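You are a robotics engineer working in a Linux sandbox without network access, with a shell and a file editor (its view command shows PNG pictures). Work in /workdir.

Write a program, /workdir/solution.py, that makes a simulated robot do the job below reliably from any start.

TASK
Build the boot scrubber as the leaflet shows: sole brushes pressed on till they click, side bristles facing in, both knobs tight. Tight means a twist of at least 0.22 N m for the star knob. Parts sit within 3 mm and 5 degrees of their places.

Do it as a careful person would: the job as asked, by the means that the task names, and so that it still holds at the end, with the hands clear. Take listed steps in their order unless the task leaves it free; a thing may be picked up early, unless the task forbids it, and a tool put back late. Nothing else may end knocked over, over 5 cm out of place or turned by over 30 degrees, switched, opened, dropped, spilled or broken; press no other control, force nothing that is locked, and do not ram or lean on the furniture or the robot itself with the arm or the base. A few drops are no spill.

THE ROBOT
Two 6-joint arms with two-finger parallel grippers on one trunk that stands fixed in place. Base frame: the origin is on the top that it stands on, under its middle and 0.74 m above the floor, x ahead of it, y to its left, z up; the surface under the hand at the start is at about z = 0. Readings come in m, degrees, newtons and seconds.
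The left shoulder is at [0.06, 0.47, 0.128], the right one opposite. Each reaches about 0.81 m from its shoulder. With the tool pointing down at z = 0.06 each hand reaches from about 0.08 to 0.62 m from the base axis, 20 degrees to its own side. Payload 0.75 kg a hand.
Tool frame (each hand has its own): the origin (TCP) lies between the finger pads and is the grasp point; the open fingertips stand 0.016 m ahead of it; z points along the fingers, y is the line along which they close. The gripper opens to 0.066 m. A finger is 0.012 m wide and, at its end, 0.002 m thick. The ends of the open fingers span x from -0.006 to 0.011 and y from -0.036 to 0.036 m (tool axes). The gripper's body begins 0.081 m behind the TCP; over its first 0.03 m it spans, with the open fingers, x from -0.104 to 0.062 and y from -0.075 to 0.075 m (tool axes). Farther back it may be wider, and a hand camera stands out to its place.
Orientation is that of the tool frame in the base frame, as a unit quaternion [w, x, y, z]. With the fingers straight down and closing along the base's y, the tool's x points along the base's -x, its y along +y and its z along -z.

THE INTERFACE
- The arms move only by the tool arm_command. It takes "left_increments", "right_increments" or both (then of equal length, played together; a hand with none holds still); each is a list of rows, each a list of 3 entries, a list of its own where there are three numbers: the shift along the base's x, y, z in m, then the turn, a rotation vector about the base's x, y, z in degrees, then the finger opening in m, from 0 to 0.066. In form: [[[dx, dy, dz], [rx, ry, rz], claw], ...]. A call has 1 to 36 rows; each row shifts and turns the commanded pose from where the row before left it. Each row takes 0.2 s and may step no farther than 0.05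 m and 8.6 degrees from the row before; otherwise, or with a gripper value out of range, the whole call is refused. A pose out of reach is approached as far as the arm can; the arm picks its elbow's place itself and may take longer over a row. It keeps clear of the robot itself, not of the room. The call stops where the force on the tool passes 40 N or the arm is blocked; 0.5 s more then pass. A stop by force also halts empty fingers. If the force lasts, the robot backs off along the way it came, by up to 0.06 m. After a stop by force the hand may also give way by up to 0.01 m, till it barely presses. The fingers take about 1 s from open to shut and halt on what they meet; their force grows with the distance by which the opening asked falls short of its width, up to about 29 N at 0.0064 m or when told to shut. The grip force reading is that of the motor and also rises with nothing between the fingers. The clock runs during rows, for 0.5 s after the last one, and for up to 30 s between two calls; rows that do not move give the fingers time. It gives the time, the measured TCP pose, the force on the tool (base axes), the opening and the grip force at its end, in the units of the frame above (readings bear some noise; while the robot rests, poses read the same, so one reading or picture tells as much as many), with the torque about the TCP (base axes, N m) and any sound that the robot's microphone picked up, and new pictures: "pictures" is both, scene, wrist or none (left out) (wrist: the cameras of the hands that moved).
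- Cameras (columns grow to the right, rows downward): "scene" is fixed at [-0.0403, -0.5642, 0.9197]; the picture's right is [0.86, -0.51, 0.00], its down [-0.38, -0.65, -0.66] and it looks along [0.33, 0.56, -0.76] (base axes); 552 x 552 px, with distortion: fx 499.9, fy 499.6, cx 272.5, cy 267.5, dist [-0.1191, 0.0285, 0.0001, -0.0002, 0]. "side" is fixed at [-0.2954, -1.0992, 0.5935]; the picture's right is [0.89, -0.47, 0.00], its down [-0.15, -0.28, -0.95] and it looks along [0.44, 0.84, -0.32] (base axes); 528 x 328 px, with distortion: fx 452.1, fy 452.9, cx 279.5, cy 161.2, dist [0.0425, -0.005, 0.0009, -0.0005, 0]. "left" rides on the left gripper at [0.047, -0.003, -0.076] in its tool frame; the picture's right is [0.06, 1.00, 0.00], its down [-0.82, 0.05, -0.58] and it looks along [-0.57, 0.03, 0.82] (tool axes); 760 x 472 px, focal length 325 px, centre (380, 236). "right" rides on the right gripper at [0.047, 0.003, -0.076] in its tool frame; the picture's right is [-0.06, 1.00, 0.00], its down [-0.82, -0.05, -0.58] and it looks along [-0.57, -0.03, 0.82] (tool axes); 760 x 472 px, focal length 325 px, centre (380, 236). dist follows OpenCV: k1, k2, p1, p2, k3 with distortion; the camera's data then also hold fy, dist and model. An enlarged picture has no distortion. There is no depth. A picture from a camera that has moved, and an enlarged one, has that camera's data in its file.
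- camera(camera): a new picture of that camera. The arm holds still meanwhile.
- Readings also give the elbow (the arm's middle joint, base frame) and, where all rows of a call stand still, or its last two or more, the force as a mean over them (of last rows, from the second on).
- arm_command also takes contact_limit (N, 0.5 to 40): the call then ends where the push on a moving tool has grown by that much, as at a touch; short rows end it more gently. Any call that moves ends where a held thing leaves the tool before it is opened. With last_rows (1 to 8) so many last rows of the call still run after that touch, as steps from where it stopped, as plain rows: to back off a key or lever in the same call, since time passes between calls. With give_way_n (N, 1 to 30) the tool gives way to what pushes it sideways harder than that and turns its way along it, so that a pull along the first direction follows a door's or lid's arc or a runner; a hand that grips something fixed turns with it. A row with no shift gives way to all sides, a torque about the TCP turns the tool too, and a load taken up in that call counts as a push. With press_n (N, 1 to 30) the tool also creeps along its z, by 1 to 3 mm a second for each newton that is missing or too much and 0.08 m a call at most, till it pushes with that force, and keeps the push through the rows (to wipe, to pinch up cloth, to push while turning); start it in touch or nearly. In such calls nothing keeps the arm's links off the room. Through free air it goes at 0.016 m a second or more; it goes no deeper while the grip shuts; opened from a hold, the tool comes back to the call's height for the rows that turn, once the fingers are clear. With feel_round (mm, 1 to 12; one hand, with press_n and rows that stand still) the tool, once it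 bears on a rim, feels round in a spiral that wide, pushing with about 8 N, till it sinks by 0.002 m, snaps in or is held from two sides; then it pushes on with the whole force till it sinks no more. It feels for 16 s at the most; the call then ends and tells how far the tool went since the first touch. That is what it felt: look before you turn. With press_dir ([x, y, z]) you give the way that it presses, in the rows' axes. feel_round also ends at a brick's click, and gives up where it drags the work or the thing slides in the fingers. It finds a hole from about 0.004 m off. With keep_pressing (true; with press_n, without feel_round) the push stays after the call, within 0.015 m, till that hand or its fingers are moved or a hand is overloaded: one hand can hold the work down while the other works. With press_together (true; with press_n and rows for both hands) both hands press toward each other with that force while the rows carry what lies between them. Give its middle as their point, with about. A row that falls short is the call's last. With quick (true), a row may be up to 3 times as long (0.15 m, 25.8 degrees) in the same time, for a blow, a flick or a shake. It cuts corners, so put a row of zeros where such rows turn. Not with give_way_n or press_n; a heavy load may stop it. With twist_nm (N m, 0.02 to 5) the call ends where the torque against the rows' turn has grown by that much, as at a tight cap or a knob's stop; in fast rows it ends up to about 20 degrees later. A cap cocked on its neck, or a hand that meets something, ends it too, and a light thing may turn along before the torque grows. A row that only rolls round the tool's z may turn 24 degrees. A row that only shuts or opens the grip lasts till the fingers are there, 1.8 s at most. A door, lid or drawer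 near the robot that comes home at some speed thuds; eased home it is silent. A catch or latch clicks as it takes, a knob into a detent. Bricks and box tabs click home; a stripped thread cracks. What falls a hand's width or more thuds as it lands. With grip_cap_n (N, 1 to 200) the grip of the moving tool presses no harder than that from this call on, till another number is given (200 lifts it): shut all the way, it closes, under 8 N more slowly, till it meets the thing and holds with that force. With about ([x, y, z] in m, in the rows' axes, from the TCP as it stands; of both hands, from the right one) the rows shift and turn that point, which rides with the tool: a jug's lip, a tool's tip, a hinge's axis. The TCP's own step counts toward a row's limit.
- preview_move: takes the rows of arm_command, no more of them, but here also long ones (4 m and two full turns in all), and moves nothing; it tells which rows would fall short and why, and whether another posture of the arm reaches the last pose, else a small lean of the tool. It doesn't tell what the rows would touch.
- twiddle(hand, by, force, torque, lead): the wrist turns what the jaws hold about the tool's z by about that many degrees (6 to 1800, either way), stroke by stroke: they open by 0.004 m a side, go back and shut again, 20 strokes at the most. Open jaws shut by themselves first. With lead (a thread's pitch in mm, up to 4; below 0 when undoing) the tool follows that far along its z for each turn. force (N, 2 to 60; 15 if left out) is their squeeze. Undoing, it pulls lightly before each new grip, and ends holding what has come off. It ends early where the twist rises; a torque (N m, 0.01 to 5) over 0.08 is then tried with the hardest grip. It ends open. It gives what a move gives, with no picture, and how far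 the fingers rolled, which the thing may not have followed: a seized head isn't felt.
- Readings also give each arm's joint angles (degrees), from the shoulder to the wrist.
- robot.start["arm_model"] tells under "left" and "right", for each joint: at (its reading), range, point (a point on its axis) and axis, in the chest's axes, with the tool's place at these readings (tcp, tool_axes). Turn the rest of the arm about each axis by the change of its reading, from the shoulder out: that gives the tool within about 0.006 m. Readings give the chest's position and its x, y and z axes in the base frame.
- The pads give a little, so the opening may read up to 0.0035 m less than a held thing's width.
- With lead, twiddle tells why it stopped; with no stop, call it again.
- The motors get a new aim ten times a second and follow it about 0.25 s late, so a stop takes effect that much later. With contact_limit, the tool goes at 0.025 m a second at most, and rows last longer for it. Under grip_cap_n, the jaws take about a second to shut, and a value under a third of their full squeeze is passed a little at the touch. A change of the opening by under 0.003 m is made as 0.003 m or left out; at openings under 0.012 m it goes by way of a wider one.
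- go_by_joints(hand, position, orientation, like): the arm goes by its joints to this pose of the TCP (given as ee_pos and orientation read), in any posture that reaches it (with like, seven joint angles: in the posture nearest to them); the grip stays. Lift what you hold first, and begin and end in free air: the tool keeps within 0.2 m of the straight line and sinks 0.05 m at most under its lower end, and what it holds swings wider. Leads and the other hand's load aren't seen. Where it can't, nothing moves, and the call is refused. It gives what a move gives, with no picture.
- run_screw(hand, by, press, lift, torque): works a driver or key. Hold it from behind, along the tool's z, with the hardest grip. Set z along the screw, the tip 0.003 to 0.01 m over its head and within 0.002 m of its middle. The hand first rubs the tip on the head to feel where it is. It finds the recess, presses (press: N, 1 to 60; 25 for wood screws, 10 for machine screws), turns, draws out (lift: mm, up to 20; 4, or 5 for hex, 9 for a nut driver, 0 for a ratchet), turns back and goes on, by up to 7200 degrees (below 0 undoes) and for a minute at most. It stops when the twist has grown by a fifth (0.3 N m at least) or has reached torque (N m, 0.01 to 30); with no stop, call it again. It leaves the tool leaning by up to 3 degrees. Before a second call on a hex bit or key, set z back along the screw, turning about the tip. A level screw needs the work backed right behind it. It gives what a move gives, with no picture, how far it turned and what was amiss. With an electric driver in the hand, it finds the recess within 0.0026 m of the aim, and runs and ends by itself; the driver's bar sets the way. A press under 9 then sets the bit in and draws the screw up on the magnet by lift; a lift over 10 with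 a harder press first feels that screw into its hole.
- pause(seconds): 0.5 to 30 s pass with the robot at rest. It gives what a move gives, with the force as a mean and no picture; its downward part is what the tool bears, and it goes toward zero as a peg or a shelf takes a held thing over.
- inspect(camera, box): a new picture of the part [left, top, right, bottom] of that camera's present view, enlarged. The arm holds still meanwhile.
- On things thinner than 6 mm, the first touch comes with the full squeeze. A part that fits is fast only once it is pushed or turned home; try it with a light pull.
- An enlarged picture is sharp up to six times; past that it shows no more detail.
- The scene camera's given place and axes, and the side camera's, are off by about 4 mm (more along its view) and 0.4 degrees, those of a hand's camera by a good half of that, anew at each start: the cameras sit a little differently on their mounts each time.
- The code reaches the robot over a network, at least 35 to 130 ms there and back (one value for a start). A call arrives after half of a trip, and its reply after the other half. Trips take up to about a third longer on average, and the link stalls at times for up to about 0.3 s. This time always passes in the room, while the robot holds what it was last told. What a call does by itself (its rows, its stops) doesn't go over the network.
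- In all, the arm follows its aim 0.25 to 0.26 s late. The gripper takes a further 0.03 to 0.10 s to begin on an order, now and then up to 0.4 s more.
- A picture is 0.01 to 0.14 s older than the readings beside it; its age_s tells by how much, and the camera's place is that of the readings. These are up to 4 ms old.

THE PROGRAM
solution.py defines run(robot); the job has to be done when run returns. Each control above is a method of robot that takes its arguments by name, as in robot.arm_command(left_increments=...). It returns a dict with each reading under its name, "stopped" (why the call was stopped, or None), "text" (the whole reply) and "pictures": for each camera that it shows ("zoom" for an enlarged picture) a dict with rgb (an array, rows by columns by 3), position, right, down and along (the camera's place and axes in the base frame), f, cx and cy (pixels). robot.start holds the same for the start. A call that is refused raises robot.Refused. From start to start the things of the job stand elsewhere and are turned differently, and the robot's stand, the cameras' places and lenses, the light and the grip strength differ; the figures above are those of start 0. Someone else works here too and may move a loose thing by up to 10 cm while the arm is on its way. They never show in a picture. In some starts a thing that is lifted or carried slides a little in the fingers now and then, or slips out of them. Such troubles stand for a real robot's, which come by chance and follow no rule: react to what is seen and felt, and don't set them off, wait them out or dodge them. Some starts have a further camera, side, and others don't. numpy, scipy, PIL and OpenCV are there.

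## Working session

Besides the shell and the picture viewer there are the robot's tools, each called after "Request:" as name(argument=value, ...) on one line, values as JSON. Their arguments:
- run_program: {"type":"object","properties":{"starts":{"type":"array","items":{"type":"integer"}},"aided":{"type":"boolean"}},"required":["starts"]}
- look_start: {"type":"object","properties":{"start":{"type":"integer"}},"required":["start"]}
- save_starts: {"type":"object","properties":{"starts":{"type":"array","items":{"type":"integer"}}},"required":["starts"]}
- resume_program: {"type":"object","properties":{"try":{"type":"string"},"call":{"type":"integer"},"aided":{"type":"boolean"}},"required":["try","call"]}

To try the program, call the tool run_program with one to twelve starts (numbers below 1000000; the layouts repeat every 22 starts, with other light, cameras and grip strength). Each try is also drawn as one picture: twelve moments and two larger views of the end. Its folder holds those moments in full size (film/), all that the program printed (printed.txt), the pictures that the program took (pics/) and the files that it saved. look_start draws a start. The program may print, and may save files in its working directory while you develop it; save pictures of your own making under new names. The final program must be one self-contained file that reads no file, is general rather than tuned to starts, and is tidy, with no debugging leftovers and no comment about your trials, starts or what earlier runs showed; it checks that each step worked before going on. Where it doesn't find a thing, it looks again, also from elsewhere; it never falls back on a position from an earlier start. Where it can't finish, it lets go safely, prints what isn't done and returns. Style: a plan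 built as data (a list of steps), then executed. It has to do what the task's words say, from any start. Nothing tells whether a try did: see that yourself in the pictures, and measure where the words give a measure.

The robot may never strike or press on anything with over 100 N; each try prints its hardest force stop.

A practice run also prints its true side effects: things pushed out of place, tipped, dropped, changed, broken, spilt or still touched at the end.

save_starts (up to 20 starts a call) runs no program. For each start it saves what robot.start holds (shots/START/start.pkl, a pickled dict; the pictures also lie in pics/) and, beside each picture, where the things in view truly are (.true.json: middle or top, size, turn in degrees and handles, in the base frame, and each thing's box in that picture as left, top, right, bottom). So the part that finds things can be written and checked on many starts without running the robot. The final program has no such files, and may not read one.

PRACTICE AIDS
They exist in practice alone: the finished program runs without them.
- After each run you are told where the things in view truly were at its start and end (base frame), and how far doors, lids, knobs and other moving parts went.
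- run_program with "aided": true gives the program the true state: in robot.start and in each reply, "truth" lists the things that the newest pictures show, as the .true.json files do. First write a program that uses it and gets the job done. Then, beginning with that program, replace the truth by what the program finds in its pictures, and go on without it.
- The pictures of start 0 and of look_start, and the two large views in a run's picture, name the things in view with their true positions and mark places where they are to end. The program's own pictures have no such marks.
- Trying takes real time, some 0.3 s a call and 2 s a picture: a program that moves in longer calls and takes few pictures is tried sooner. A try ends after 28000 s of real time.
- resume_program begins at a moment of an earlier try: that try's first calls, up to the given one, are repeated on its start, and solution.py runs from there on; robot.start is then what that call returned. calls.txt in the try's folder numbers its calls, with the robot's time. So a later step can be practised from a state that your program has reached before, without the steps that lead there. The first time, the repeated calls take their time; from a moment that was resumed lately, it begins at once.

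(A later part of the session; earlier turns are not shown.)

```bash
cd /workdir; cat src/f_bench.py
```

```text
# ---------------------------------------------------------------- what stands where

CALIBRATION_VIEWS = {
    "left": [(0, 78, 0.30), (80, 80, 0.27), (140, 82, 0.27), (-10, 50, 0.30), (-90, 75, 0.28), (-150, 80, 0.27), (-40, 85, 0.25)],
    "right": [(0, 60, 0.30), (-40, 55, 0.30), (30, 55, 0.30), (-10, 35, 0.33), (60, 60, 0.30), (10, 42, 0.28)]}
TOUR = [("left", (0.24, 0.42)), ("left", (0.48, 0.42)), ("left", (0.42, 0.10)), ("right", (0.20, -0.16)), ("right", (0.40, -0.14))]
PARKED = {"left": shift(0.32, 0.36, 0.28) @ DOWN, "right": shift(0.28, -0.50, 0.32) @ DOWN}


class Thing:
    def __init__(self, kind):
        self.kind, self.place, self.seat, self.views, self.tries = kind, None, None, [], 0

    @property
    def fitted(self):
        return self.seat is not None

    @property
    def middle(self):
        return carry(self.place, self.kind.shape.middle)


def first(options):
    return next((option for option in options if option is not None), None)


def zoom_box(picture, camera, points):
    """The part of a camera's picture that holds these points."""
    matrix = np.array([[picture["f"], 0, picture["cx"]], [0, picture["f"], picture["cy"]], [0, 0, 1]], float)
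    local = carry(inv(camera), points)
    local[:, :2] = np.clip(local[:, :2] / np.maximum(local[:, 2:], 0.01), -1.2, 1.2)
    local[:, 2] = 1
    pixels = cv2.projectPoints(local, np.zeros(3), np.zeros(3), matrix, np.array(picture.get("dist", [0] * 5), float))[0][:, 0]
    size = np.array(picture["rgb"].shape[1::-1])
    half = np.minimum(size * max(1 / 6, (np.ptp(pixels, axis=0) / size).max()), size) / 2
    middle = np.clip((pixels.min(0) + pixels.max(0)) / 2, half, size - half)
    return [int(v) for v in (*(middle - half), *(middle + half))]


def around(point, radius):
    return point + radius * np.vstack([np.eye(3), -np.eye(3)])


class Bench:
    """Keeps track of the things on the table by looking, and moves the arms clear of them."""

    def __init__(self, robot):
        self.robot = robot
        self.arms = {side: Arm(robot, side) for side in ("left", "right")}
        self.left, self.right = self.arms.values()
        self.scene = robot.start["pictures"]["scene"]
        self.scene_camera, self.scene_white = camera_pose(self.scene), table_colour(self.scene["rgb"])
        self.last_overview, self.chance, self.setbacks = [], np.random.default_rng(0), 0
        self.frame, self.board, self.holder = Thing(FRAME), Thing(BOARD), Thing(HOLDER)
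        self.parts = [Thing(kind) for kind in (YELLOW_SOLE, SIDE_BRUSH, SIDE_BRUSH, BLACK_SOLE, BLACK_SOLE, KNOB, KNOB, BAR)]

    def standing(self, but=()):
        return [thing for thing in (self.frame, self.board, self.holder, *self.parts) if thing.place is not None and thing not in but]

    def soles(self):
        return [part for part in self.parts if part.fitted and part.kind in (YELLOW_SOLE, BLACK_SOLE)]

    def shapes(self, but=()):
        return [(thing.kind.shape, thing.place) for thing in self.standing(but)]

    # ---- pictures

    def masked(self, view, margin):
        return view.without(self.left.body() + self.right.body() + ROOM[:1], margin)

    def scene_view(self, points):
        box = zoom_box(self.scene, camera_pose(self.scene), points)
        picture = self.robot.inspect(camera="scene", box=box)["pictures"]["zoom"]
        camera = self.scene_camera @ inv(camera_pose(self.scene)) @ camera_pose(picture)
        return self.masked(View(picture, camera, self.scene_white, (0.3, 0.03)), 5)

    def overview(self):
        """The work area in two halves, from the scene camera."""
        xs, (low, high) = WORK_AREA
        self.last_overview = [self.scene_view(np.array([(x, y, 0.03) for x in xs for y in ys])) for ys in ((0.15, high), (low, 0.22))]
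        return self.last_overview

    def hand_view(self, arm, points=None):
        camera = arm.tool @ arm.lens @ arm.mount
        if points is None:
            picture = self.robot.camera(camera=arm.side)["pictures"][arm.side]
        else:
            picture = self.robot.inspect(camera=arm.side, box=zoom_box(arm.optics, camera, points))["pictures"]["zoom"]
        margin = int((4 if arm.sightings else 14) * picture["f"] / arm.optics["f"])
        return self.masked(View(picture, camera, arm.white, (0.5, 0.12)), margin)

    def viewpoint(self, arm, target, azimuth, elevation, distance, spin=0):
        """Joint angles from which the hand's camera sees the target above the fingertips; None if there are none."""
        sight = (turn(Z, azimuth) @ turn(Y, elevation))[:3, 0]
        tool = turn(sight, spin) @ turn(Z, azimuth) @ turn(Y, elevation + 16 - 90) @ DOWN
        tool[:3, 3] = target - distance * sight - tool[:3, :3] @ arm.lens[:3, 3]
        return arm.reach(tool)

    def try_travel(self, arm, q):
        """Takes the open hand to a posture if it is safe there and on the way."""
        arm.get_in_step()
        way = self.route(arm, q, WIDE, 12) if q is not None and self.clearance(arm, q, WIDE) > 0.02 else None
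        if way:
            arm.claw = WIDE
            arm.run(way)
        return bool(way)

    def look(self, arm, target, distance, azimuths, elevation=62):
        """Views of a point from the hand's camera, as nearly in these directions as the arm can."""
        views, azimuths = [], list(azimuths)
        self.make_room(arm)
        while azimuths:
            options = [(q, azimuth, 2 * abs(aside) + 5 * abs(higher) + 1000 * farther + 40 * arm.strain(q))
                       for azimuth in azimuths for aside in (0, -25, 25, -55, 55) for higher in (0, 12, -12, 24)
                       for farther in (0, 0.06) for spin in range(0, 360, 45) if elevation + higher <= 90
                       for q in [self.viewpoint(arm, target, azimuth + aside, elevation + higher, distance + farther, spin)]
                       if q is not None]
            options.sort(key=lambda option: option[2] + np.abs(option[0] - arm.joints).max() / 2)
            reached = first(azimuth for q, azimuth, _ in options[:150] if self.try_travel(arm, q))
            if reached is None:
                break
            azimuths.remove(reached)
            views.append(self.hand_view(arm))
        return views

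    def tour(self):
        views = []
        for side, (x, y) in TOUR:
            arm, point = self.arms[side], np.array([x, y, 0.02])
            views += self.look(arm, point, 0.3, [heading(point - arm.linkage.shoulder)], 72)
        self.park(self.right)
        return views

    # ---- finding things

    def hunt(self, kind, views, area, but=(), tries=3):
        """The likeliest pose of a thing of this kind within the area, other than those known; None if there is none."""
        known = [thing for thing in self.standing(but)
                 if kind.paint in (thing.kind.paint, WOOD) or {kind.paint, thing.kind.paint} == {BLACK, PLASTIC}]
        fresh = [view.without([(thing.kind.shape, thing.place) for thing in known], 2) for view in views]
        step = max(kind.shape.radius / 10, 0.005)
        spots, level = grid(*area, step), kind.rests[0][0] @ pose(kind.key) @ at(z=4)
        signs = [pick(v.paints[kind.paint] * (1 - v.blind), v.project(spots + level[:3, 3]), cv2.BORDER_CONSTANT) for v in fresh]
        spots = spots[(np.max(signs, axis=0) > 0.6) & np.all([solid.gap(spots) > 0 for solid in ROOM[0][0].solids], axis=0)]
        if not len(spots):
            return None
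        others, found = self.shapes(but), []
        for rest, period in kind.rests:
            poses = [turn(Z, yaw) @ at(z=4 if kind.fitting else 0) @ rest for yaw in range(0, period, 12)]
            scores = cover(kind.shape, poses, spots, fresh, kind.halo)
            for _ in range(tries):
                k, i = np.unravel_index(scores.argmax(), scores.shape)
                if scores[k, i] <= 0:
                    break
                guess = sharpen(kind.shape, pose(spots[i]) @ poses[k], fresh, step, kind.halo)
                reaches = (25, 10, 5, 2.5) if kind is BOARD else (10, 5, 2.5, 1.2)
                fit = Fit(kind.shape, guess, views, kind.doubt(guess), others, reaches, guess @ inv(rest))
                share, seen = agreement(kind.shape, fit.place, fresh, kind.paint, others)
                hole, hole_seen = agreement(kind.shape, fit.place, fresh, HOLE, others)
                afloat = max(0, abs(carry(fit.place, kind.shape.corners)[:, 2].min() / MM - 4) - 7)
                afloat += max(0, np.degrees(np.arccos(min(1, fit.place[2, :3] @ rest[2, :3]))) - 7)
                area = cover(kind.shape, [fit.place], np.zeros((1, 3)), fresh)[0, 0] / kind.shape.radius ** 2 / max(seen, 1)
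                note("  cand", kind.name, period, fit.place, fit.quality, share, seen, area, hole, hole_seen, afloat)  #D
                if fit.quality > 0.35 and share > 0.65 and seen > 0.4:
                    merit = 2.5 * fit.quality + share + min(seen, 1) + area / 2 + (hole - 0.5) * min(hole_seen, 1) / 2 - afloat / 15
                    found.append((merit, fit.place))
                alike = np.abs((np.arange(len(poses)) - k) * 12 % period - period / 2) > period / 2 - 40
                scores[np.ix_(alike, np.linalg.norm(spots - spots[i], axis=1) < 0.04)] = 0
        return max(found, key=lambda f: f[0])[1] if found else None

    def seek(self, thing, views, area=WORK_AREA):
        """Looks for a thing in these views and notes where it is."""
        place = None
        if thing.kind is BAR and not thing.fitted:
            both = self.hunt(HELD_BAR, views, area, (thing, self.holder), 6)
            if both is not None:
                self.holder.place, place = both, both @ at(z=8)
        thing.place = self.hunt(thing.kind, views, area, (thing,)) if place is None and thing.kind is not BAR else place
        note("seek", thing.kind.name, thing.place)  #D
        return thing.place is not None

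    def take_stock(self, views):
        """Forgets the loose parts that aren't where they were, and looks for all that are missing."""
        for thing in self.parts:
            if thing.place is not None and not thing.fitted:
                shown = self.holder if thing.kind is BAR and self.holder.place is not None else thing
                share, seen = agreement(shown.kind.shape, shown.place, views, shown.kind.paint, self.shapes((thing, shown)))
                if seen > 0.3 and share < 0.6:
                    thing.place = None
        for thing in (*self.parts[:-1], self.board, self.parts[-1]):
            if thing.place is None:
                self.seek(thing, views, (WORK_AREA[0], (self.frame.place[1, 3] + 0.1, WORK_AREA[1][1])) if thing is self.board else WORK_AREA)

    def sight_frame(self, arm):
        """Takes the frame in the hand's camera as one more sighting for the calibration."""
        view, guess = self.hand_view(arm), self.frame.place
        view.slack = (0.01, 0.001)
        for step in (0.012,) if arm.sightings else (0.03, 0.012):
            guess = sharpen(FRAME.shape, guess, [view], step)
        fit = Fit(FRAME.shape, guess, [view], (20, 5), reaches=(20, 10, 5, 2.5))
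        note("sight", arm.side, fit.quality, offset(fit.place, self.frame.place) * 1000)  #D
        if fit.quality > 0.5:
            weight = np.linalg.cholesky(np.linalg.inv(fit.covariance + np.diag(spread(0.4, 0.15) ** 2))).T
            arm.sightings.append((arm.q, arm.reading @ arm.lens, inv(view.camera) @ fit.place, weight))
            self.frame.place = calibrate(list(self.arms.values()), self.frame.place)

    def get_bearings(self):
        """Finds the frame, calibrates both arms and the scene camera on it, and finds the parts."""
        if not self.seek(self.frame, self.overview()) and not self.seek(self.frame, self.tour()):
            raise Setback("the frame wasn't found")
        found = self.frame.place
        for arm in self.arms.values():
            arm.sightings = []
        for arm in (self.right, self.left):
            middle = self.frame.place[:3, 3]
            for azimuth, elevation, distance in CALIBRATION_VIEWS[arm.side]:
                if self.try_travel(arm, self.viewpoint(arm, middle, heading(middle - arm.linkage.shoulder) + azimuth, elevation, distance)):
                    self.sight_frame(arm)
            if len(arm.sightings) < 3:
                raise Setback(f"the {arm.side} hand's camera didn't show the frame")
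            arm.measure_play()
            self.park(arm)
        view = self.scene_view(carry(self.frame.place, FRAME.shape.corners))
        still = Fit(FRAME.shape, found, [view], FRAME.doubt(found))
        note("still", still.quality, e6(still.place, found))  #D
        if still.quality < 0.3 or apart(still.place, found)[0] > 0.008:
            raise Setback("the frame has moved")
        view.slack = (0.01, 0.001)
        seen = Fit(FRAME.shape, sharpen(FRAME.shape, self.frame.place, [view], 0.012), [view], (10, 0.6))
        fit = Fit(FRAME.shape, self.frame.place, [view.seen_from(self.frame.place @ inv(seen.place) @ view.camera, (6, 0.4))],
                  (0.01, 0.001), reaches=(2.5, 1.2))
        note("scene", seen.quality, fit.quality, offset(fit.cameras[0], view.camera) * 1000)  #D
        if fit.quality > 0.4:
            self.scene_camera = fit.cameras[0] @ inv(view.camera) @ self.scene_camera
        self.take_stock(self.tour() + self.overview())

    # ---- moving about

    def clearance(self, arm, q, opening, but=(), load=None):
        """The least gap between the arm in this posture, with its load, and all else."""
        body = arm.body(q, opening)
        if load is not None:
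            body.append((load[0].kind.shape, body[3][1] @ load[1]))
            but = (*but, load[0])
        links, rest = (np.vstack([carry(place, shape.probes) for shape, place in part]) for part in (body[1:3], body[3:]))
        other = self.right if arm is self.left else self.left
        points = np.vstack([links, rest])
        return min([shape.gap(place, points) for shape, place in ROOM + self.shapes(but) + other.body()] +
                   [BASE_BERTH.gap(body[0][1], rest), UPPER_LINK.gap(body[1][1], rest)])

    def route(self, arm, q, opening, effort):
        """A way to a posture that keeps clear of everything, found within so many tries; None if none is."""
        start, hub = arm.joints, arm.reach(PARKED[arm.side])

        def gap(posture):
            return self.clearance(arm, posture, max(opening, arm.opening), load=arm.load)

        ends = [(arm.linkage.tool(posture), gap(posture) - MM) for posture in (start, q)]

        def safe(posture):
            tool = arm.linkage.tool(posture)
            return gap(posture) > min(0.015, *(least + 0.1 * apart(tool, end)[0] for end, least in ends))

        @functools.cache
        def clear(i, j):
            way = [stops[i], *arm.sweep(stops[i], stops[j])]
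            postures = [posture for a, b in itertools.pairwise(way) for posture in ((a + b) / 2, b)]
            return all(safe(posture) for posture in self.chance.permutation(postures))

        def above(tool, height):
            inward = unit((arm.linkage.shoulder - tool[:3, 3]) * (1, 1, 0))
            return first(arm.reach(pose(height * Z + back * inward) @ tool) for back in (0, 0.04, 0.08))

        stops = [start, q]
        if clear(0, 1):
            return arm.sweep(start, q)
        blends = self.chance.dirichlet((0.6, 0.6, 0.6), effort) @ [start, q, hub] + self.chance.normal(0, 10, (effort, 6))
        spare = [hub, *(above(end, height) for end, _ in ends for height in (0.03, 0.07, 0.12)), *np.clip(blends, EASY_LOW, EASY_HIGH)]
        stops += [posture for posture in spare if posture is not None and safe(posture)]
        lengths = np.abs(np.array(stops)[:, None] - stops) @ (1, 1, 1, 0.5, 0.5, 0.2) + 20
        for _ in range(effort):
            path, after = [0], dijkstra(lengths, indices=1, return_predecessors=True)[1]
            while path[-1] not in (1, -9999):
                path.append(after[path[-1]])
            if path[-1] != 1:
                break
            blocked = first(leg for leg in itertools.pairwise(path) if not clear(*leg))
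            if blocked is None:
                note("route", len(path), _)  #D
                return [posture for i, j in itertools.pairwise(path) for posture in arm.sweep(stops[i], stops[j])]
            lengths[blocked] = lengths[blocked[::-1]] = np.inf
        return None

    def travel(self, arm, q, opening=None):
        arm.get_in_step()
        opening = arm.claw if opening is None else opening
        way = None if q is None else self.route(arm, q, opening, 20) or self.route(arm, q, opening, 120)
        if way is None:
            note("noway", arm.side, arm.joints, q); keep(self, q=q)  #D
            raise Setback("there is no clear way")
        arm.claw = opening
        arm.run(way)

    def park(self, arm):
        if apart(arm.tool, PARKED[arm.side])[0] > 0.03:
            self.travel(arm, arm.reach(PARKED[arm.side]))

    def make_room(self, arm):
        self.park(self.right if arm is self.left else self.left)
```

```bash
cd /workdir; cat src/g_work.py; cat tmp/dev.py tmp/lib.py tmp/stub_resume.py
```

```text
# ---------------------------------------------------------------- picking up and setting down

LIFT, CELL, STEEPEST = 0.06, 0.005, -0.45
IN_HAND_DOUBT = (4, 0.5, 1), (0.5, 4, 0.5)


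class Move:
    """An arm, a grip (the tool's pose in the thing's axes), the openings for taking and letting go, and where the thing goes."""

    def __init__(self, arm, grip_pose, width, taking, leaving, target):
        self.arm, self.grip, self.width, self.taking, self.leaving, self.target = arm, grip_pose, width, taking, leaving, target


def raised(place, height):
    return pose(height * Z) @ place


class Handler(Bench):
    """Finds, picks up, turns and sets down the loose parts."""

    def stance(self, arm, tool, thing, rise):
        """The cost of working at this pose of the tool, with room to back off and to rise; None if out of reach."""
        if tool[2, 2] > STEEPEST:
            return None
        postures = []
        for place in (tool, tool @ thing.kind.back_off, raised(tool, rise)):
            postures.append(arm.reach(place))
            if postures[-1] is None or np.abs(postures[-1] - postures[0]).max() > 45:
                return None
        return 2 * max(arm.strain(q) for q in postures) + abs(postures[0][3]) / 60

    def leeway(self, arm, tool, thing, openings, rise):
        """The first of these openings that is clear of all else at this pose, and a cost for a close shave; None if none is."""
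        away, gaps = (tool @ thing.kind.back_off, raised(tool, rise)), []
        if any(self.clearance(arm, arm.reach(place), openings[-1], (thing,)) < 0.006 for place in away):
            return None
        for k, opening in enumerate(openings):
            gaps.append((min(0.008, self.clearance(arm, arm.reach(tool), opening, (thing,))) - k * MM, k))
            if gaps[-1][0] >= 0.004:
                break
        gap, k = max(gaps)
        if gap + k * MM < 0.0015 or not all(arm.allows(place, openings[k]) for place in (tool, *away)):
            return None
        return openings[k], (0.008 - gap) / 0.003

    def plan(self, thing, place, grips, targets, rise, accept=lambda target: True, lift=LIFT):
        """The cheapest move of a thing from a pose to one of the (target, cost) pairs; None if there is none."""
        picks = [(grips[index][2] + at_pick, arm, index) for arm in self.arms.values() for index in range(len(grips))
                 for at_pick in [self.stance(arm, place @ grips[index][0], thing, lift)] if at_pick is not None]
        accepted = functools.cache(lambda k: accept(targets[k][0]))
        best, limit, least = None, np.inf, min(extra for _, extra in targets)
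        for at_pick, arm, index in sorted(picks, key=lambda option: option[0]):
            grip_pose, width, _ = grips[index]
            openings = [min(WIDE, width + spare) for spare in (0.022, 0.015, 0.009)]
            taking = at_pick + least < limit and self.leeway(arm, place @ grip_pose, thing, openings, lift)
            if not taking:
                continue
            posture = arm.reach(place @ grip_pose)
            options = [(at_pick + taking[1] + extra + at_target + np.abs(arm.reach(target @ grip_pose) - posture).max() / 200, k)
                       for k, (target, extra) in enumerate(targets)
                       for at_target in [self.stance(arm, target @ grip_pose, thing, rise)] if at_target is not None]
            for cost, k in sorted(options):
                target = targets[k][0]
                leaving = cost < limit and self.leeway(arm, target @ grip_pose, thing, [width + 0.011, width + 0.007], rise)
                if leaving and cost + leaving[1] < limit + 0.5 and accepted(k):
                    best, limit = Move(arm, grip_pose, width, taking[0], leaving[0], target), cost + leaving[1] - 0.5
        if rise == 0.04 or sys._getframe(1).f_code.co_name != "leads_on": note("plan", thing.kind.name, len(picks), *([round(limit, 1), best.arm.side, fmt(best.grip), fmt(best.target), best.taking, best.leaving] if best else []))  #D
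        return best

    def levels(self):
        """The flat tops that things can stand on: the pose of each, its half sizes and its paint."""
        levels = [(np.eye(4), (1, 1), STEEL), (self.frame.place @ at(z=PLATE_TOP), (0.127, 0.102), GREEN)]
        if self.board.place is not None:
            levels.append((self.board.place @ at(z=BOARD_TOP), (0.082, 0.117), WOOD))
        if len(self.soles()) == 3:
            levels.append((self.frame.place @ at(0, ROW_Y, PLATE_TOP + SOLE_TOP), (0.064, 0.072), None))
        return levels

    def ground(self, thing):
        """Measures a thing anew as standing on the level under it, if it was seen within a few mm of that or below."""
        kind = thing.kind
        heights = np.sort(carry(thing.place, kind.shape.corners)[:, 2])
        level = max(place[2, 3] for place, half, _ in self.levels() if (np.abs(carry(inv(place), thing.middle)[:2]) < half).all())
        flat = heights[3] - heights[0] < 0.003
        if heights[0] < (level + 0.0045 if flat else 0):
            guess = raised(thing.place, level - heights[:4].mean() if flat else -heights[0])
            thing.place = Fit(kind.shape, guess, thing.views, kind.doubt(guess, 0.2), self.shapes((thing,)), (5, 2.5, 1.2)).place
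        note("ground", level, heights[:4] * 1000, thing.place)  #D

    def level_places(self, thing, views):
        """For each level that things can be set on: its height, and maps of where it is and of the room above it."""
        cells = grid(*WORK_AREA, CELL)
        size = len(np.unique(cells[:, 1])), len(np.unique(cells[:, 0]))
        shapes = self.shapes((thing,)) + ROOM[:2] + [arm.body()[0] for arm in self.arms.values()]
        for place, half, paint in self.levels():
            height = place[2, 3]
            points = cells + height * Z
            ground, right, seen = (np.abs(carry(inv(place), points)[:, :2]) < half).all(1), 0, 0
            for view in views if paint is not None else ():
                eye, pixels = view.camera[:3, 3], view.project(points)
                shown = view.shows(pixels) & (cast(self.shapes(), eye, points + 0.003 * Z - eye)[0] > 1)
                right, seen = right + shown * pick(view.paints[paint], pixels), seen + shown
            free = np.pad(np.ones(np.subtract(size, 2), np.uint8), 1)
            for corners in (carry(where, solid.corners) for shape, where in shapes for solid in shape.solids):
                if corners[:, 2].max() > height + 0.004 and corners[:, 2].min() < height + 0.07:
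                    cv2.fillConvexPoly(free, cv2.convexHull(np.int32(((corners - cells[0])[:, :2] / CELL).round())), 0)
            ground = cv2.medianBlur(np.float32(ground & (right >= 0.5 * seen)).reshape(size), 3)
            yield height, ground, cv2.distanceTransform(free, cv2.DIST_L2, 5) * CELL

    def free_places(self, thing, rests, levels):
        """Poses in which a thing could be set down, each with a cost, the cheapest first."""
        spots, found = grid(*WORK_AREA, 3 * CELL), []
        for (height, ground, room), yaw in itertools.product(levels, range(0, 360, 15)):
            for rest in rests:
                place = turn(Z, yaw) @ rest
                low, high = (extreme(carry(rest, thing.kind.shape.corners), axis=0) for extreme in (np.min, np.max))
                outline = np.array([(x, y, 0) for x in np.linspace(low[0], high[0], 5) for y in np.linspace(low[1], high[1], 9)])
                middle = outline.mean(0)
                whole, core = (((spots - spots[0])[:, None] + carry(turn(Z, yaw), middle + (outline - middle) * scale))[..., :2] / CELL
                               for scale in (1, 0.8))
                gaps = pick(room, whole, cv2.BORDER_CONSTANT).min(1)
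                good = np.flatnonzero((pick(ground, core, cv2.BORDER_CONSTANT).min(1) > 0.5) & (gaps > 0.009))
                costs = 0.03 / gaps[good] + np.linalg.norm(spots[good] - thing.middle, axis=1) + self.chance.random(len(good))
                found += [(pose(spots[i] + height * Z) @ place, cost) for i, cost in zip(good, costs)]
        return sorted(found, key=lambda option: option[1])

    def plan_stage(self, thing, goals, rise):
        """A move that sets a thing down where, and in a way that, it is nearer to being fitted; None if there is none."""
        kind, levels = thing.kind, list(self.level_places(thing, thing.views + self.last_overview))

        def leads_on(target):
            place = kind.settled(target)
            if any(place[2, :3] @ (rest @ twin)[2, :3] > 0.99 for rest in kind.stages[0] for twin in kind.twins):
                return self.plan(thing, place, kind.fitting, goals, rise) is not None
            return self.plan(thing, place, kind.grips, [(place, 0)], 0) is not None

        as_it_lies = [kind.lying(pose(rotation=thing.place[:3, :3]))]
        for stage, grips in [*((stage, kind.grips) for stage in kind.stages), (as_it_lies, kind.grips + kind.leaning)]:
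            grips = [g for g in grips if any(self.stance(arm, thing.place @ g[0], thing, LIFT) is not None for arm in self.arms.values())]
            steepness = [min([(rest @ g[0])[2, 2] for g in grips], default=0) for rest in stage]
            rests = [stage[k] for k in np.argsort(steepness) if steepness[k] < STEEPEST]
            for start in range(0, len(rests), 3):
                places = self.free_places(thing, rests[start:start + 3], levels)
                note("stage", len(rests), len(places))  #D
                for count in (150, 600):
                    batch = places[:count // 3] + places[count // 3::len(places) // count + 1]
                    move = batch and self.plan(thing, thing.place, grips, batch, 0.04, leads_on)
                    if move:
                        return move
        return None

    def set_down(self, move):
        arm, (thing, hold) = move.arm, move.arm.load
        tool = move.target @ inv(hold)
        self.travel(arm, arm.reach(raised(tool, 0.04)))
        self.check_grip(move)
        arm.close_in(tool, -Z, (20, 9))
        for height in (2, -2, -5):
            arm.close_in(tool, -Z, (height,), free=False)
            note("set", height, e6(arm.tool, tool), arm.force)  #D
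            if offset(arm.tool, tool)[2] > (height + 2.5) * MM:
                break
        arm.relax()
        self.let_go(move)
        thing.place = thing.kind.settled(thing.place)

    def nearest_arm(self, thing):
        return min(self.arms.values(), key=lambda arm: np.linalg.norm(thing.middle - arm.linkage.shoulder) - 0.05 * (arm is self.left))

    def look_round(self, thing, arm, elevation=62):
        """Views of a thing from two opposite sides."""
        if thing.kind is KNOB:
            distance, across = 0.2, heading(thing.middle - arm.linkage.shoulder) + 90
        else:
            distance, across = 0.27, heading(thing.place[:3, 0 if thing.kind is BAR else 1]) + 90
        across += self.chance.uniform(-40, 40) * (self.setbacks > 0)
        return self.look(arm, thing.middle, distance, (across, across + 180), elevation)

    def still_perched(self, thing):
        """Whether a thing that was left on the frame or on another part is still there; measures it anew if so."""
        shape, others = thing.kind.shape, self.shapes((thing,))
        on_frame = (np.abs(carry(inv(self.frame.place), thing.middle)[:2]) < FRAME.shape.box[1][:2]).all()
        if not on_frame or (thing.kind is not BAR and carry(thing.place, shape.corners)[:, 2].min() < 0.015):
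            return False
        fit = Fit(shape, sharpen(shape, thing.place, thing.views, 0.008), thing.views, (5, 5), others)
        note("perched", fit.quality, fit.place)  #D
        thing.place = fit.place
        return fit.quality > 0.4 and agreement(shape, fit.place, thing.views, thing.kind.paint, others)[0] > 0.6

    def examine(self, thing):
        """Looks closely at a thing, and all round if it isn't where it was."""
        for attempt in range(3):
            if thing.place is None:
                self.take_stock(self.overview() + (self.tour() if attempt else []))
            if thing.place is not None:
                middle, thing.views = thing.middle, self.look_round(thing, self.nearest_arm(thing))
                area = [(v - 0.05, v + 0.05) for v in middle[:2]]
                found = thing.views and (self.still_perched(thing) or self.seek(thing, thing.views, area))
                snap(thing.kind.name[:5], thing.views, [(thing.kind.shape, thing.place)] if found else [], middle)  #D
                if found:
                    return self.ground(thing)
                thing.place = None
        raise Setback(f"the {thing.kind.name} wasn't found")

    def grasp(self, thing, move):
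        """Checks from just above that the thing is still there, and grips it."""
        arm, kind = move.arm, thing.kind
        self.make_room(arm)
        self.travel(arm, arm.reach(thing.place @ move.grip @ kind.back_off), WIDE)
        views = [self.hand_view(arm)] + [view.seen_from(view.camera, (1.5, 0.3)) for view in thing.views]
        fit = Fit(kind.shape, thing.place, views, kind.doubt(thing.place, 0.3), self.shapes((thing,)), (6, 3, 1.5))
        note("pre", fit.place, fit.qualities, e6(fit.place, thing.place))  #D
        snap("pre", views[:1], [(kind.shape, fit.place)])  #D
        if fit.qualities[0] < 0.3:
            thing.place = None
            raise Setback(f"the {kind.name} has moved")
        thing.place, tool = fit.place, fit.place @ move.grip
        arm.claw = move.taking
        arm.close_in(tool, tool[:3, 2], kind.back_off[2, 3] / MM * np.array([-0.73, -0.53]))
        arm.close_in(tool, tool[:3, 2], (0,), free=False, contact_limit=20)
        miss = offset(inv(tool) @ arm.tool, np.eye(4))
        note("at grip", miss * 1000, arm.force)  #D
        if np.linalg.norm(miss[:3]) > 0.006:
            raise Setback(f"the fingers didn't get round the {kind.name}")
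        arm.fingers(0)
        note("shut", arm.opening, move.width, arm.force, e6(arm.tool, tool))  #D
        return inv(move.grip @ shift(miss[0], 0, miss[2]))

    def take(self, thing, move):
        arm = move.arm
        arm.load = thing, self.grasp(thing, move)
        self.last_move, move.source = move, thing.place
        self.check_grip(move)
        arm.go(raised(arm.tool, LIFT), 0.012)
        thing.place = None
        note("lifted", arm.opening, arm.force)  #D
        self.check_grip(move)

    @staticmethod
    def check_grip(move):
        if not max(0.0008, move.width - 0.009) < move.arm.opening < move.width + 0.005:
            raise Setback("the part isn't held as it should be")

    @staticmethod
    def let_go(move):
        arm, (thing, hold) = move.arm, move.arm.load
        thing.place, arm.load = arm.tool @ hold, None
        arm.fingers(move.leaving)
        note("let go", thing.place, arm.force, arm.clicks)  #D
        arm.go(arm.tool @ thing.kind.back_off, 0.01)

    def check_frame(self):
        """Makes sure by the scene camera where the frame is, and with it what is fitted to it."""
        view = self.scene_view(carry(self.frame.place, FRAME.shape.corners))
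        fit = Fit(FRAME.shape, self.frame.place, [view], ((5, 5, 0.1), (0.05, 0.05, 2)), self.shapes((self.frame,)))
        note("frame", fit.quality, e6(fit.place, self.frame.place))  #D
        if fit.quality > 0.4:
            self.frame.place = fit.place
        else:
            was = self.frame.place
            if not self.seek(self.frame, self.overview()):
                self.frame.place = was
                raise Setback("the frame wasn't found")
        for thing in self.parts:
            if thing.fitted:
                thing.place = self.frame.place @ thing.seat

    def measure(self, thing, guess, views, doubt, axes, more=()):
        """Fits the frame and a part near it to views by a hand and one by the scene camera, all as the first view has them.

        more: further views of the frame alone, from nearly the same posture as the first.
        """
        shape, others = thing.kind.shape, self.shapes((self.frame, thing))
        views = [*views, self.scene_view(np.vstack([carry(self.frame.place, FRAME.shape.corners), carry(guess, shape.corners)]))]
        bare = [view.without([(shape, guess)], 6).seen_from(view.camera, (2, 0.2) if k else (0.01, 0.001)) for k, view in enumerate(views)]
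        frame = Fit(FRAME.shape, self.frame.place, bare + [view.seen_from(view.camera, (0.3, 0.05)) for view in more],
                    ((3, 3, 1), (0.3, 0.3, 1)), others, (6, 3, 1.5))
        views = [view.seen_from(frame.cameras[k], (0.3, 0.01) if k else (0.5, 0.05)) for k, view in enumerate(views)]
        part = Fit(shape, guess, views, doubt, others + [(FRAME.shape, frame.place)], axes=axes)
        note("measure", frame.qualities, e6(frame.place, self.frame.place), part.qualities, e6(inv(axes) @ part.place, inv(axes) @ guess))  #D
        snap("hover", [v.seen_from(c) for v, c in zip(views, part.cameras)], [(shape, part.place), (FRAME.shape, frame.place)])  #D
        if frame.quality < 0.3:
            raise Setback("the frame has moved")
        return frame, part

    def line_up(self, move, seat, rise):
        """Holds the part over its seat, measures it and the frame there, and gives the tool's pose that seats it."""
        arm, (thing, hold) = move.arm, move.arm.load
        self.check_frame()
        hover, more = raised(self.frame.place @ seat, rise) @ inv(hold), []
        higher = first(q for height in (0.07, 0.04) for q in [arm.reach(raised(hover, height))]
                       if q is not None and self.clearance(arm, q, arm.opening, load=arm.load) > 0.012)
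        if higher is not None:
            self.travel(arm, higher)
            more = [self.hand_view(arm).without([(thing.kind.shape, arm.tool @ hold)], 6)]
        self.travel(arm, arm.reach(hover))
        self.check_grip(move)
        frame, part = self.measure(thing, arm.tool @ hold, [self.hand_view(arm)], IN_HAND_DOUBT, arm.tool, more)
        arm.load = thing, inv(arm.tool) @ part.place
        return frame.place @ seat @ inv(arm.load[1])
"""dev harness: runs src/* with notes to dbg.txt, records calls"""
import sys,os,time,pickle,traceback; sys.path.insert(0,'/workdir/tmp')
import lib
from lib import *
LOG=open('dbg.txt','w') if '/runs/' in os.getcwd() else sys.stdout
STATE=dict(n=0,t=0,truth={},pics=0)
def fmt(a):
    if isinstance(a,(list,tuple)): return '('+' '.join(map(fmt,a))+')'
    if isinstance(a,np.ndarray) and a.shape==(4,4):
        return '<%.1f %.1f %.1f|y%.1f t%.1f>'%(*(a[:3,3]*1e3),heading(a[:3,1]),np.degrees(np.arccos(np.clip(a[2,2],-1,1))))
    if isinstance(a,np.ndarray): return '['+' '.join('%.2f'%v if abs(v)<10 else '%.1f'%v for v in a.ravel())+']'
    if isinstance(a,(float,np.floating)): return '%.3g'%a
    return str(a)
def note(*a): print('%d:%.0f'%(STATE['n'],STATE['t']),*map(fmt,a),file=LOG,flush=True)
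lib.note=note
def e6(a,b): return offset(a,b)*np.r_[[1e3]*3,[57.3]*3]
lib.e6=e6
def snap(name,views,things,at=None,rad=.1):
    if views and ('/runs/' in os.getcwd() or STATE.get('snap')):
        ims=[draw(v,things) if at is None else crop(v,at,rad if not name.startswith('star') else .04,things,420) for v in views]
        save(('' if '/runs/' in os.getcwd() else '/workdir/tmp/')+'s%03d_%s.jpg'%(STATE['n'],name.replace(' ','')),tile(ims,min(len(views),3)))
lib.snap=snap; lib.fmt=fmt
KINDS={k.name:k for k in vars(lib).values() if isinstance(k,Kind)}
def keep(b,**more):
    """save the bench's knowledge at this call"""
    things=[b.frame,b.board,b.holder,*b.parts]
    d=dict(things=[{k:v for k,v in vars(t).items() if k not in('kind','views')} for t in things],more=more,
           arms=[{**{k:v for k,v in vars(a).items() if k not in('robot','linkage','load','reply')},'load':a.load and (things.index(a.load[0]),a.load[1])} for a in b.arms.values()],
           own={k:v for k,v in vars(b).items() if k not in('robot','arms','left','right','frame','board','holder','parts','last_move','placed')},
           placed={PLAN.index(s):things.index(t) for s,t in b.placed.items()})
    m=getattr(b,'last_move',None); d['move']=m and {**vars(m),'arm':m.arm.side}
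    if '/runs/' in os.getcwd(): pickle.dump(d,open('k%03d.pkl'%STATE['n'],'wb'))
    note('KEPT',*[v for v in more.values() if isinstance(v,int)],*more)
lib.keep=keep
def restore(cls,robot,d,n):
    S=pickle.load(open(f'/workdir/runs/{d}/k{n:03d}.pkl','rb'))
    now=robot.start; robot.start=pickle.load(open('/workdir/shots/0/start.pkl','rb')); b=cls(robot); robot.start=now
    things=[b.frame,b.board,b.holder,*b.parts]; STATE['n']=n
    for t,v in zip(things,S['things']): vars(t).update(v)
    for a,v in zip(b.arms.values(),S['arms']):
        vars(a).update(v); a.load=v['load'] and (things[v['load'][0]],v['load'][1])
    vars(b).update(S['own']); b.placed={PLAN[s]:things[t] for s,t in S.get('placed',{}).items()}
    if S.get('move'):
        b.last_move=m=Move(*[None]*6); vars(m).update(S['move']); m.arm=b.arms[m.arm]
    for a in b.arms.values(): a.absorb(robot.start) if a.side+'_ee_pos' in robot.start else 0
    return b,S['more']
class Rec:
    def __init__(s,robot): s.r=robot; s.start=robot.start; s.Refused=robot.Refused; s.f=open('log.pkl','wb'); s.put(robot.start)
    def put(s,x):
        r=x[2] if isinstance(x,tuple) else x
        pics={k:{**p,'rgb':cv2.imencode('.png',p['rgb'],[16,1])[1]} for k,p in (r.get('pictures') or {}).items()}
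        r={**r,'pictures':pics}; pickle.dump((*x[:2],r) if isinstance(x,tuple) else r,s.f); s.f.flush()
    def __getattr__(s,n):
        f=getattr(s.r,n)
        def g(**kw):
            r=f(**kw); s.put((n,kw,r)); STATE['n']+=1; STATE['t']=r.get('time',STATE['t']); seen(n,kw,r); return r
        return g
def seen(n,kw,r):
    extra=[l for l in r.get('text','').split('\n') if l and not l.startswith(('left','right','chest','time','truth','picture','stops so far'))] if n not in('inspect','camera') else []
    if extra or r.get('stopped'): note('   !',n,r.get('stopped'),' | '.join(extra)[:500],[k for k in r if not k.startswith(('left','right','chest')) and k not in('time','text','stopped','pictures')])
def read_log(d):
    out=[]
    with open(d+'/log.pkl','rb') as f:
        while True:
            try: x=pickle.load(f)
            except EOFError: break
            out.append(x)
    return out
def unpack(r): return {**r,'pictures':{k:{**p,'rgb':cv2.imdecode(p['rgb'],1)} for k,p in r['pictures'].items()}}
class End(BaseException): pass
class Replay:
    class Refused(Exception): pass
    def __init__(s,d,stop=10**9,strict=True): s.log=read_log(d); s.start=unpack(s.log[0]); s.stop=stop; STATE['n']=0
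    def __getattr__(s,n):
        def g(**kw):
            STATE['n']+=1
            if STATE['n']>=min(len(s.log),s.stop+1): raise End('end of log')
            m,k,r=s.log[STATE['n']]
            if m!=n: raise End('diverged at %d: %s vs %s'%(STATE['n'],n,m))
            STATE['t']=r.get('time',STATE['t']); seen(n,kw,r); return unpack(r)
        return g
def guarded(f,robot):
    t0=time.time()
    try: f(Rec(robot))
    except Exception: note(traceback.format_exc()[-700:]); print("CRASH",traceback.format_exc()[-90:])
    note('real',time.time()-t0,'cpu',time.process_time())
# ---- record views and searches for offline regression
REC=dict(f=open('seeks.pkl','wb') if '/runs/' in os.getcwd() else None)
def put(x):
    if REC['f']: pickle.dump(x,REC['f']); REC['f'].flush()
_init=View.__init__
def _vinit(self,picture,camera,white,slack): _init(self,picture,camera,white,slack); self.white=white; self.n=STATE['n']
View.__init__=_vinit
_masked=Bench.masked
def _m(self,view,margin):
    v=_masked(self,view,margin); put(('view',v.n,dict(png=cv2.imencode('.png',v.rgb,[16,1])[1],f=v.f,cx=v.centre[0]+.5,cy=v.centre[1]+.5,camera=v.camera,blind=np.packbits(v.blind>.5),slack=v.slack,white=v.white))); return v
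Bench.masked=_m
def allthings(b): return [b.frame,b.board,b.holder,*b.parts]
_seek=Bench.seek
def _s(self,thing,views,*a):
    before=[(t.place,t.seat) for t in allthings(self)]; r=_seek(self,thing,views,*a)
    put(('seek',STATE['n'],dict(thing=allthings(self).index(thing),views=[v.n for v in views],args=a,before=before,after=thing.place))); return r
Bench.seek=_s
class Seeks:
    def __init__(s,d):
        s.raw={}; s.seeks=[]; s.cache={}
        with open(f'/workdir/runs/{d}/seeks.pkl','rb') as f:
            while True:
                try: k,n,x=pickle.load(f)
                except EOFError: break
                if k=='view': s.raw[n]=x
                else: s.seeks.append({**x,'n':n})
    def view(s,n):
        if n not in s.cache:
            d=s.raw[n]; rgb=cv2.imdecode(d['png'],1); v=View({**d,'rgb':rgb},d['camera'],d['white'],d['slack']); v.n=n
            v.blind=np.unpackbits(d['blind'])[:rgb.size//3].reshape(rgb.shape[:2]).astype(np.float32); s.cache[n]=v
        return s.cache[n]
    def bench(s,k):
        class R: start=pickle.load(open('/workdir/shots/0/start.pkl','rb'))
        b=Fitter(R)
        for t,(p,seat) in zip(allthings(b),k['before']): t.place,t.seat=p,seat
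        return b,allthings(b)[k['thing']],[s.view(n) for n in k['views']]
import sys,glob; sys.path.insert(0,'/workdir/tmp')
from util import *
for _f in sorted(glob.glob('/workdir/src/*.py')): exec(compile(open(_f).read(),_f,'exec'))
def campose(p):
    return pose(p['position'],Rotation.from_matrix(camR(p)).as_matrix())
def draw(view,things,edges=None,scale=1,img=None,col=(255,0,255)):
    im=cv2.resize(view.rgb,None,fx=scale,fy=scale,interpolation=cv2.INTER_CUBIC) if img is None else img
    for i,(sh,pl) in enumerate(things):
        e=Edges(view,sh,pl,[t for j,t in enumerate(things) if j!=i],reach=3)
        m=e.pull(np.zeros(len(e.index)),1.0)[2]
        for p,mm in zip(e.pixels,m): cv2.circle(im,tuple((((p+.5)*scale-.5)*16).astype(int).tolist()),14,col if mm>.1 else (255,255,0),-1,cv2.LINE_AA,4)
    return im
def tile(ims,cols):
    h=max(i.shape[0] for i in ims); w=max(i.shape[1] for i in ims); rows=(len(ims)+cols-1)//cols
    M=np.zeros((rows*h,cols*w,3),np.uint8)
    for k,i in enumerate(ims): M[(k//cols)*h:(k//cols)*h+i.shape[0],(k%cols)*w:(k%cols)*w+i.shape[1]]=i
    return M
def fitcam(v,things,reaches=(40,20,10,5,4)):
    for reach in reaches:
        es=[Edges(v,sh,pl,[t for j,t in enumerate(things) if j!=i],reach=reach) for i,(sh,pl) in enumerate(things)]
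        cam=v.camera
        for blur in np.geomspace(reach/2,max(reach/8,0.6),6):
            mv=lambda c: np.concatenate([e.moved(pl,c) for e,(sh,pl) in zip(es,things)])
            m=mv(cam); J=np.stack([(mv(nudged(cam,1e-5*d))-m)/1e-5 for d in np.eye(6)],1)
            pl_=[e.pull(e.moved(pl,cam),blur) for e,(sh,pl) in zip(es,things)]
            g=np.concatenate([p[0] for p in pl_]); w=np.concatenate([p[1] for p in pl_])
            if reach>10: w=w*np.concatenate([e.inner!=e.outer for e in es])
            H=J.T@(w[:,None]*J)+np.diag([1/.01**2]*3+[1/.05**2]*3)
            cam=nudged(cam,np.linalg.solve(H,J.T@(w*g)))
        v.camera=cam
    return np.mean(np.concatenate([p[2] for p in pl_])>.1),np.linalg.inv(H)
PAL=np.array([[0,200,0],[200,130,70],[255,255,0],[0,60,255],[255,0,255],[60,90,90]],np.float32)
def paintpic(v): return np.clip(sum(p[...,None]*c for p,c in zip(v.paints,PAL)),0,255).astype(np.uint8)
def views9(s):
    D=pickle.load(open(f'/workdir/tmp/v9_{s}.pkl','rb')); V=[]
    for d in D['views']:
        v=View(d,d['camera'],table_colour(d['rgb']) if 0 else D['white']['scene'] if d['slack'][0]==.3 else D['white']['left'] if d['camera'][1,3]>-0.0 else D['white']['right'],d['slack']); v.blind=d['blind']; V.append(v)
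    D['V']=V
    return D
def crop(v,centre,rad,things=(),size=380,wire=False):
    c=v.project(np.array(centre)); r=rad*v.f/np.linalg.norm(v.camera[:3,3]-centre); k=size/(2*r)
    M=np.array([[k,0,size/2-k*c[0]],[0,k,size/2-k*c[1]]]); im=cv2.warpAffine(v.rgb,M,(size,size),flags=cv2.INTER_CUBIC)
    im=np.clip(255*(im/255.)**.7,0,255).astype(np.uint8)
    for i,(sh,pl) in enumerate(things):
        e=Edges(v,sh,pl,[t for j,t in enumerate(things) if j!=i],reach=3)
        m=e.pull(np.zeros(len(e.index)),1.0)[2]
        for p,mm in zip(e.pixels,m): cv2.circle(im,tuple(((p*k+M[:,2])*16).astype(int).tolist()),14,(255,0,255) if mm>.1 else (255,255,0),-1,cv2.LINE_AA,4)
    return im
def true_bench(cls,s,flip=1):
    class R: start=pickle.load(open(f'/workdir/shots/{s}/start.pkl','rb')); preview_move=staticmethod(lambda **k: dict(text=""))
    b=cls(R)
    for t in truth(s):
        n,c,yaw,tilt=t['name'],np.array(t['centre']),t['yaw'],t.get('tilt',0)
        th={'scrubber frame':[b.frame],'sole brush board':[b.board]}.get(n) or [p for p in b.parts if p.kind.name in n and p.place is None]
        if not th: continue
        th=th[0]; k=th.kind; R_=turn(Z,yaw)
        if k is FRAME: R_=turn(Z,yaw)
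        if 'sole brush' in k.name and tilt>45: R_=R_@turn(Y,92*flip)
        if k is KNOB: R_=R_@turn(X,tilt)
        th.place=pose(c)@R_@pose(-k.shape.middle)
        if k is FRAME: th.place[2,3]=0
        if k is BAR: b.holder.place=th.place@at(z=-8)
    if b.board.place is None:
        u=[p for p in b.parts if 'sole' in p.kind.name and p.place is not None and p.place[2,2]>.9]
        b.board.place=at(335,352)@turn(Z,-90)
    for a in b.arms.values():
        a.q=a.reach(PARKED[a.side]); a.reading=a.linkage.tool(a.q)
    return b
import sys; sys.path.insert(0,'/workdir/tmp')
from dev import *
D,N='DIR',CALL
def go(robot):
    b,m=restore(Fitter,robot,D,N); k=m['step']
    b.left.clicks=len(b.soles())-b.right.clicks
    EXTRA
    while k<len(PLAN) and k<=LAST and b.persist(b.carry_out,PLAN[k]): print('Done',k); k+=1
def run(robot): guarded(go,robot)
```

```bash
cd /workdir; cat solution.py; cat tmp/t23.py; cat tmp/sm.sh tmp/show.sh tmp/brief.sh; ls runs | tail -15; cat tmp/lay2.py | head -20
```

```text
import sys; sys.path.insert(0,'/workdir/tmp')
from dev import *
def go(robot):
    ims=[]; p=np.array([.501,.434,.02])
    for claw in (None,.034,.026,0.018,0):
        if claw is not None: r=robot.arm_command(left_increments=[[[0,0,0],[0,0,0],claw]]*3); print(r['left_opening'],r['left_ee_pos'])
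        r=robot.inspect(camera='left',box=[300,170,460,300]); ims.append(cv2.resize(r['pictures']['zoom']['rgb'],(320,260)))
        print([(t['centre'],t['tilt']) for t in r['truth'] if t['name']=='star knob' and t['centre'][1]>.4])
    save('x.png',tile([np.clip(255*(i/255.)**.6,0,255).astype(np.uint8) for i in ims],5))
def run(robot): guarded(go,robot)
import sys,time,io; sys.path.insert(0,'/workdir/tmp')
from dev import *
import dev; dev.LOG=io.StringIO()
S=[s.seats[k] for s,k in zip(PLAN,(0,1,0,0,1,0,1,0))]
for s in map(int,sys.argv[1:]):
    b=true_bench(Handler,s,1 if s%2 else -1); out=[]
    order=[0,3,4,7,1,2,5,6]; seats=list(S)
    if np.linalg.norm((b.frame.place@S[4])[:3,3]-b.right.linkage.shoulder)<np.linalg.norm((b.frame.place@S[5])[:3,3]-b.right.linkage.shoulder): seats[4],seats[5]=S[5],S[4]
    for i,seat,rise in zip(order,seats,[s.rise*MM for s in PLAN]):
        t=b.parts[i]; o=t.kind.name[:2]+':'
        if t.place is None: out.append(o+'?'); continue
        goals=[(b.frame.place@seat@tw,0) for tw in t.kind.twins]; t0=time.time()
        for k in range(4):
            m=b.plan(t,t.place,t.kind.fitting,goals,rise)
            if m: o+=m.arm.side[0].upper(); break
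            m=b.plan_stage(t,goals,rise)
            if not m: o+='FAIL'; break
            t.place=t.kind.settled(m.target); o+='%s(%.0f,%.0f,%.0f)'%(m.arm.side[0],*t.middle[:2]*100,carry(t.place,t.kind.shape.corners)[:,2].min()*1e3)
        if time.time()-t0>3: o+='[%.0fs]'%(time.time()-t0)
        t.seat=seat; t.place=b.frame.place@seat
        if t.kind is KNOB:
            pl=raised(t.place,.007); m=b.plan(t,pl,KNOB.fitting,[(pl,0)],0,lift=0); o+="+"+(m.arm.side[0] if m else "FAIL")
        out.append(o)
    print(s,' '.join(out),flush=True)
#!/bin/bash
# one-line-per-event summary of runs
for d in /workdir/runs/$1_*; do echo "== $(basename $d) $(tail -1 $d/dbg.txt)"; grep -E "SETBACK|trouble|Trace|Error|noway|REFUSED" $d/dbg.txt | sed 's/stopped in row [0-9]* (\(left\|right\) hand): //g; s/; the commanded pose.*//g' | cut -c1-110 | head -${2:-8}; done
#!/bin/bash
# show.sh dir lo hi [exclude] [width]
awk -F: -v a=$2 -v b=$3 '$1+0>=a && $1+0<=b' /workdir/runs/$1/dbg.txt | grep -vE "cand|${4:-zzzz}" | sed 's/stopped in row [0-9]* (\(left\|right\) hand): //g; s/; the commanded pose is now the measured one//g' | cut -c1-${5:-170}
#!/bin/bash
# brief.sh dir pattern
grep -E "$2" /workdir/runs/$1/dbg.txt | grep -v cand | sed 's/stopped in row [0-9]* (\(left\|right\) hand): //g; s/; the commanded pose is now the measured one//g' | cut -c1-${3:-150}
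026_start9
027_start9
028_start9
029_start9
030_start26
030_start28
030_start30
030_start32
030_start33
030_start38
030_start39
030_start40
031_start33
032_start33
033_start39
import sys; sys.path.insert(0,'/workdir/tmp')
from util import *
ab={'scrubber frame':'F','yellow sole brush':'Y','black sole brush':'K','blue side brush':'S','star knob':'o','mud bar':'B'}
for s in range(22):
    T=truth(s); print(s,' '.join('%s(%d,%d,%d y%d%s)'%(ab[t['name']],*(np.array(t['centre'])*1e3),t['yaw'],' t%d'%t['tilt'] if t.get('tilt',0)>3 else '') for n in ab for t in T if t['name']==n))
```

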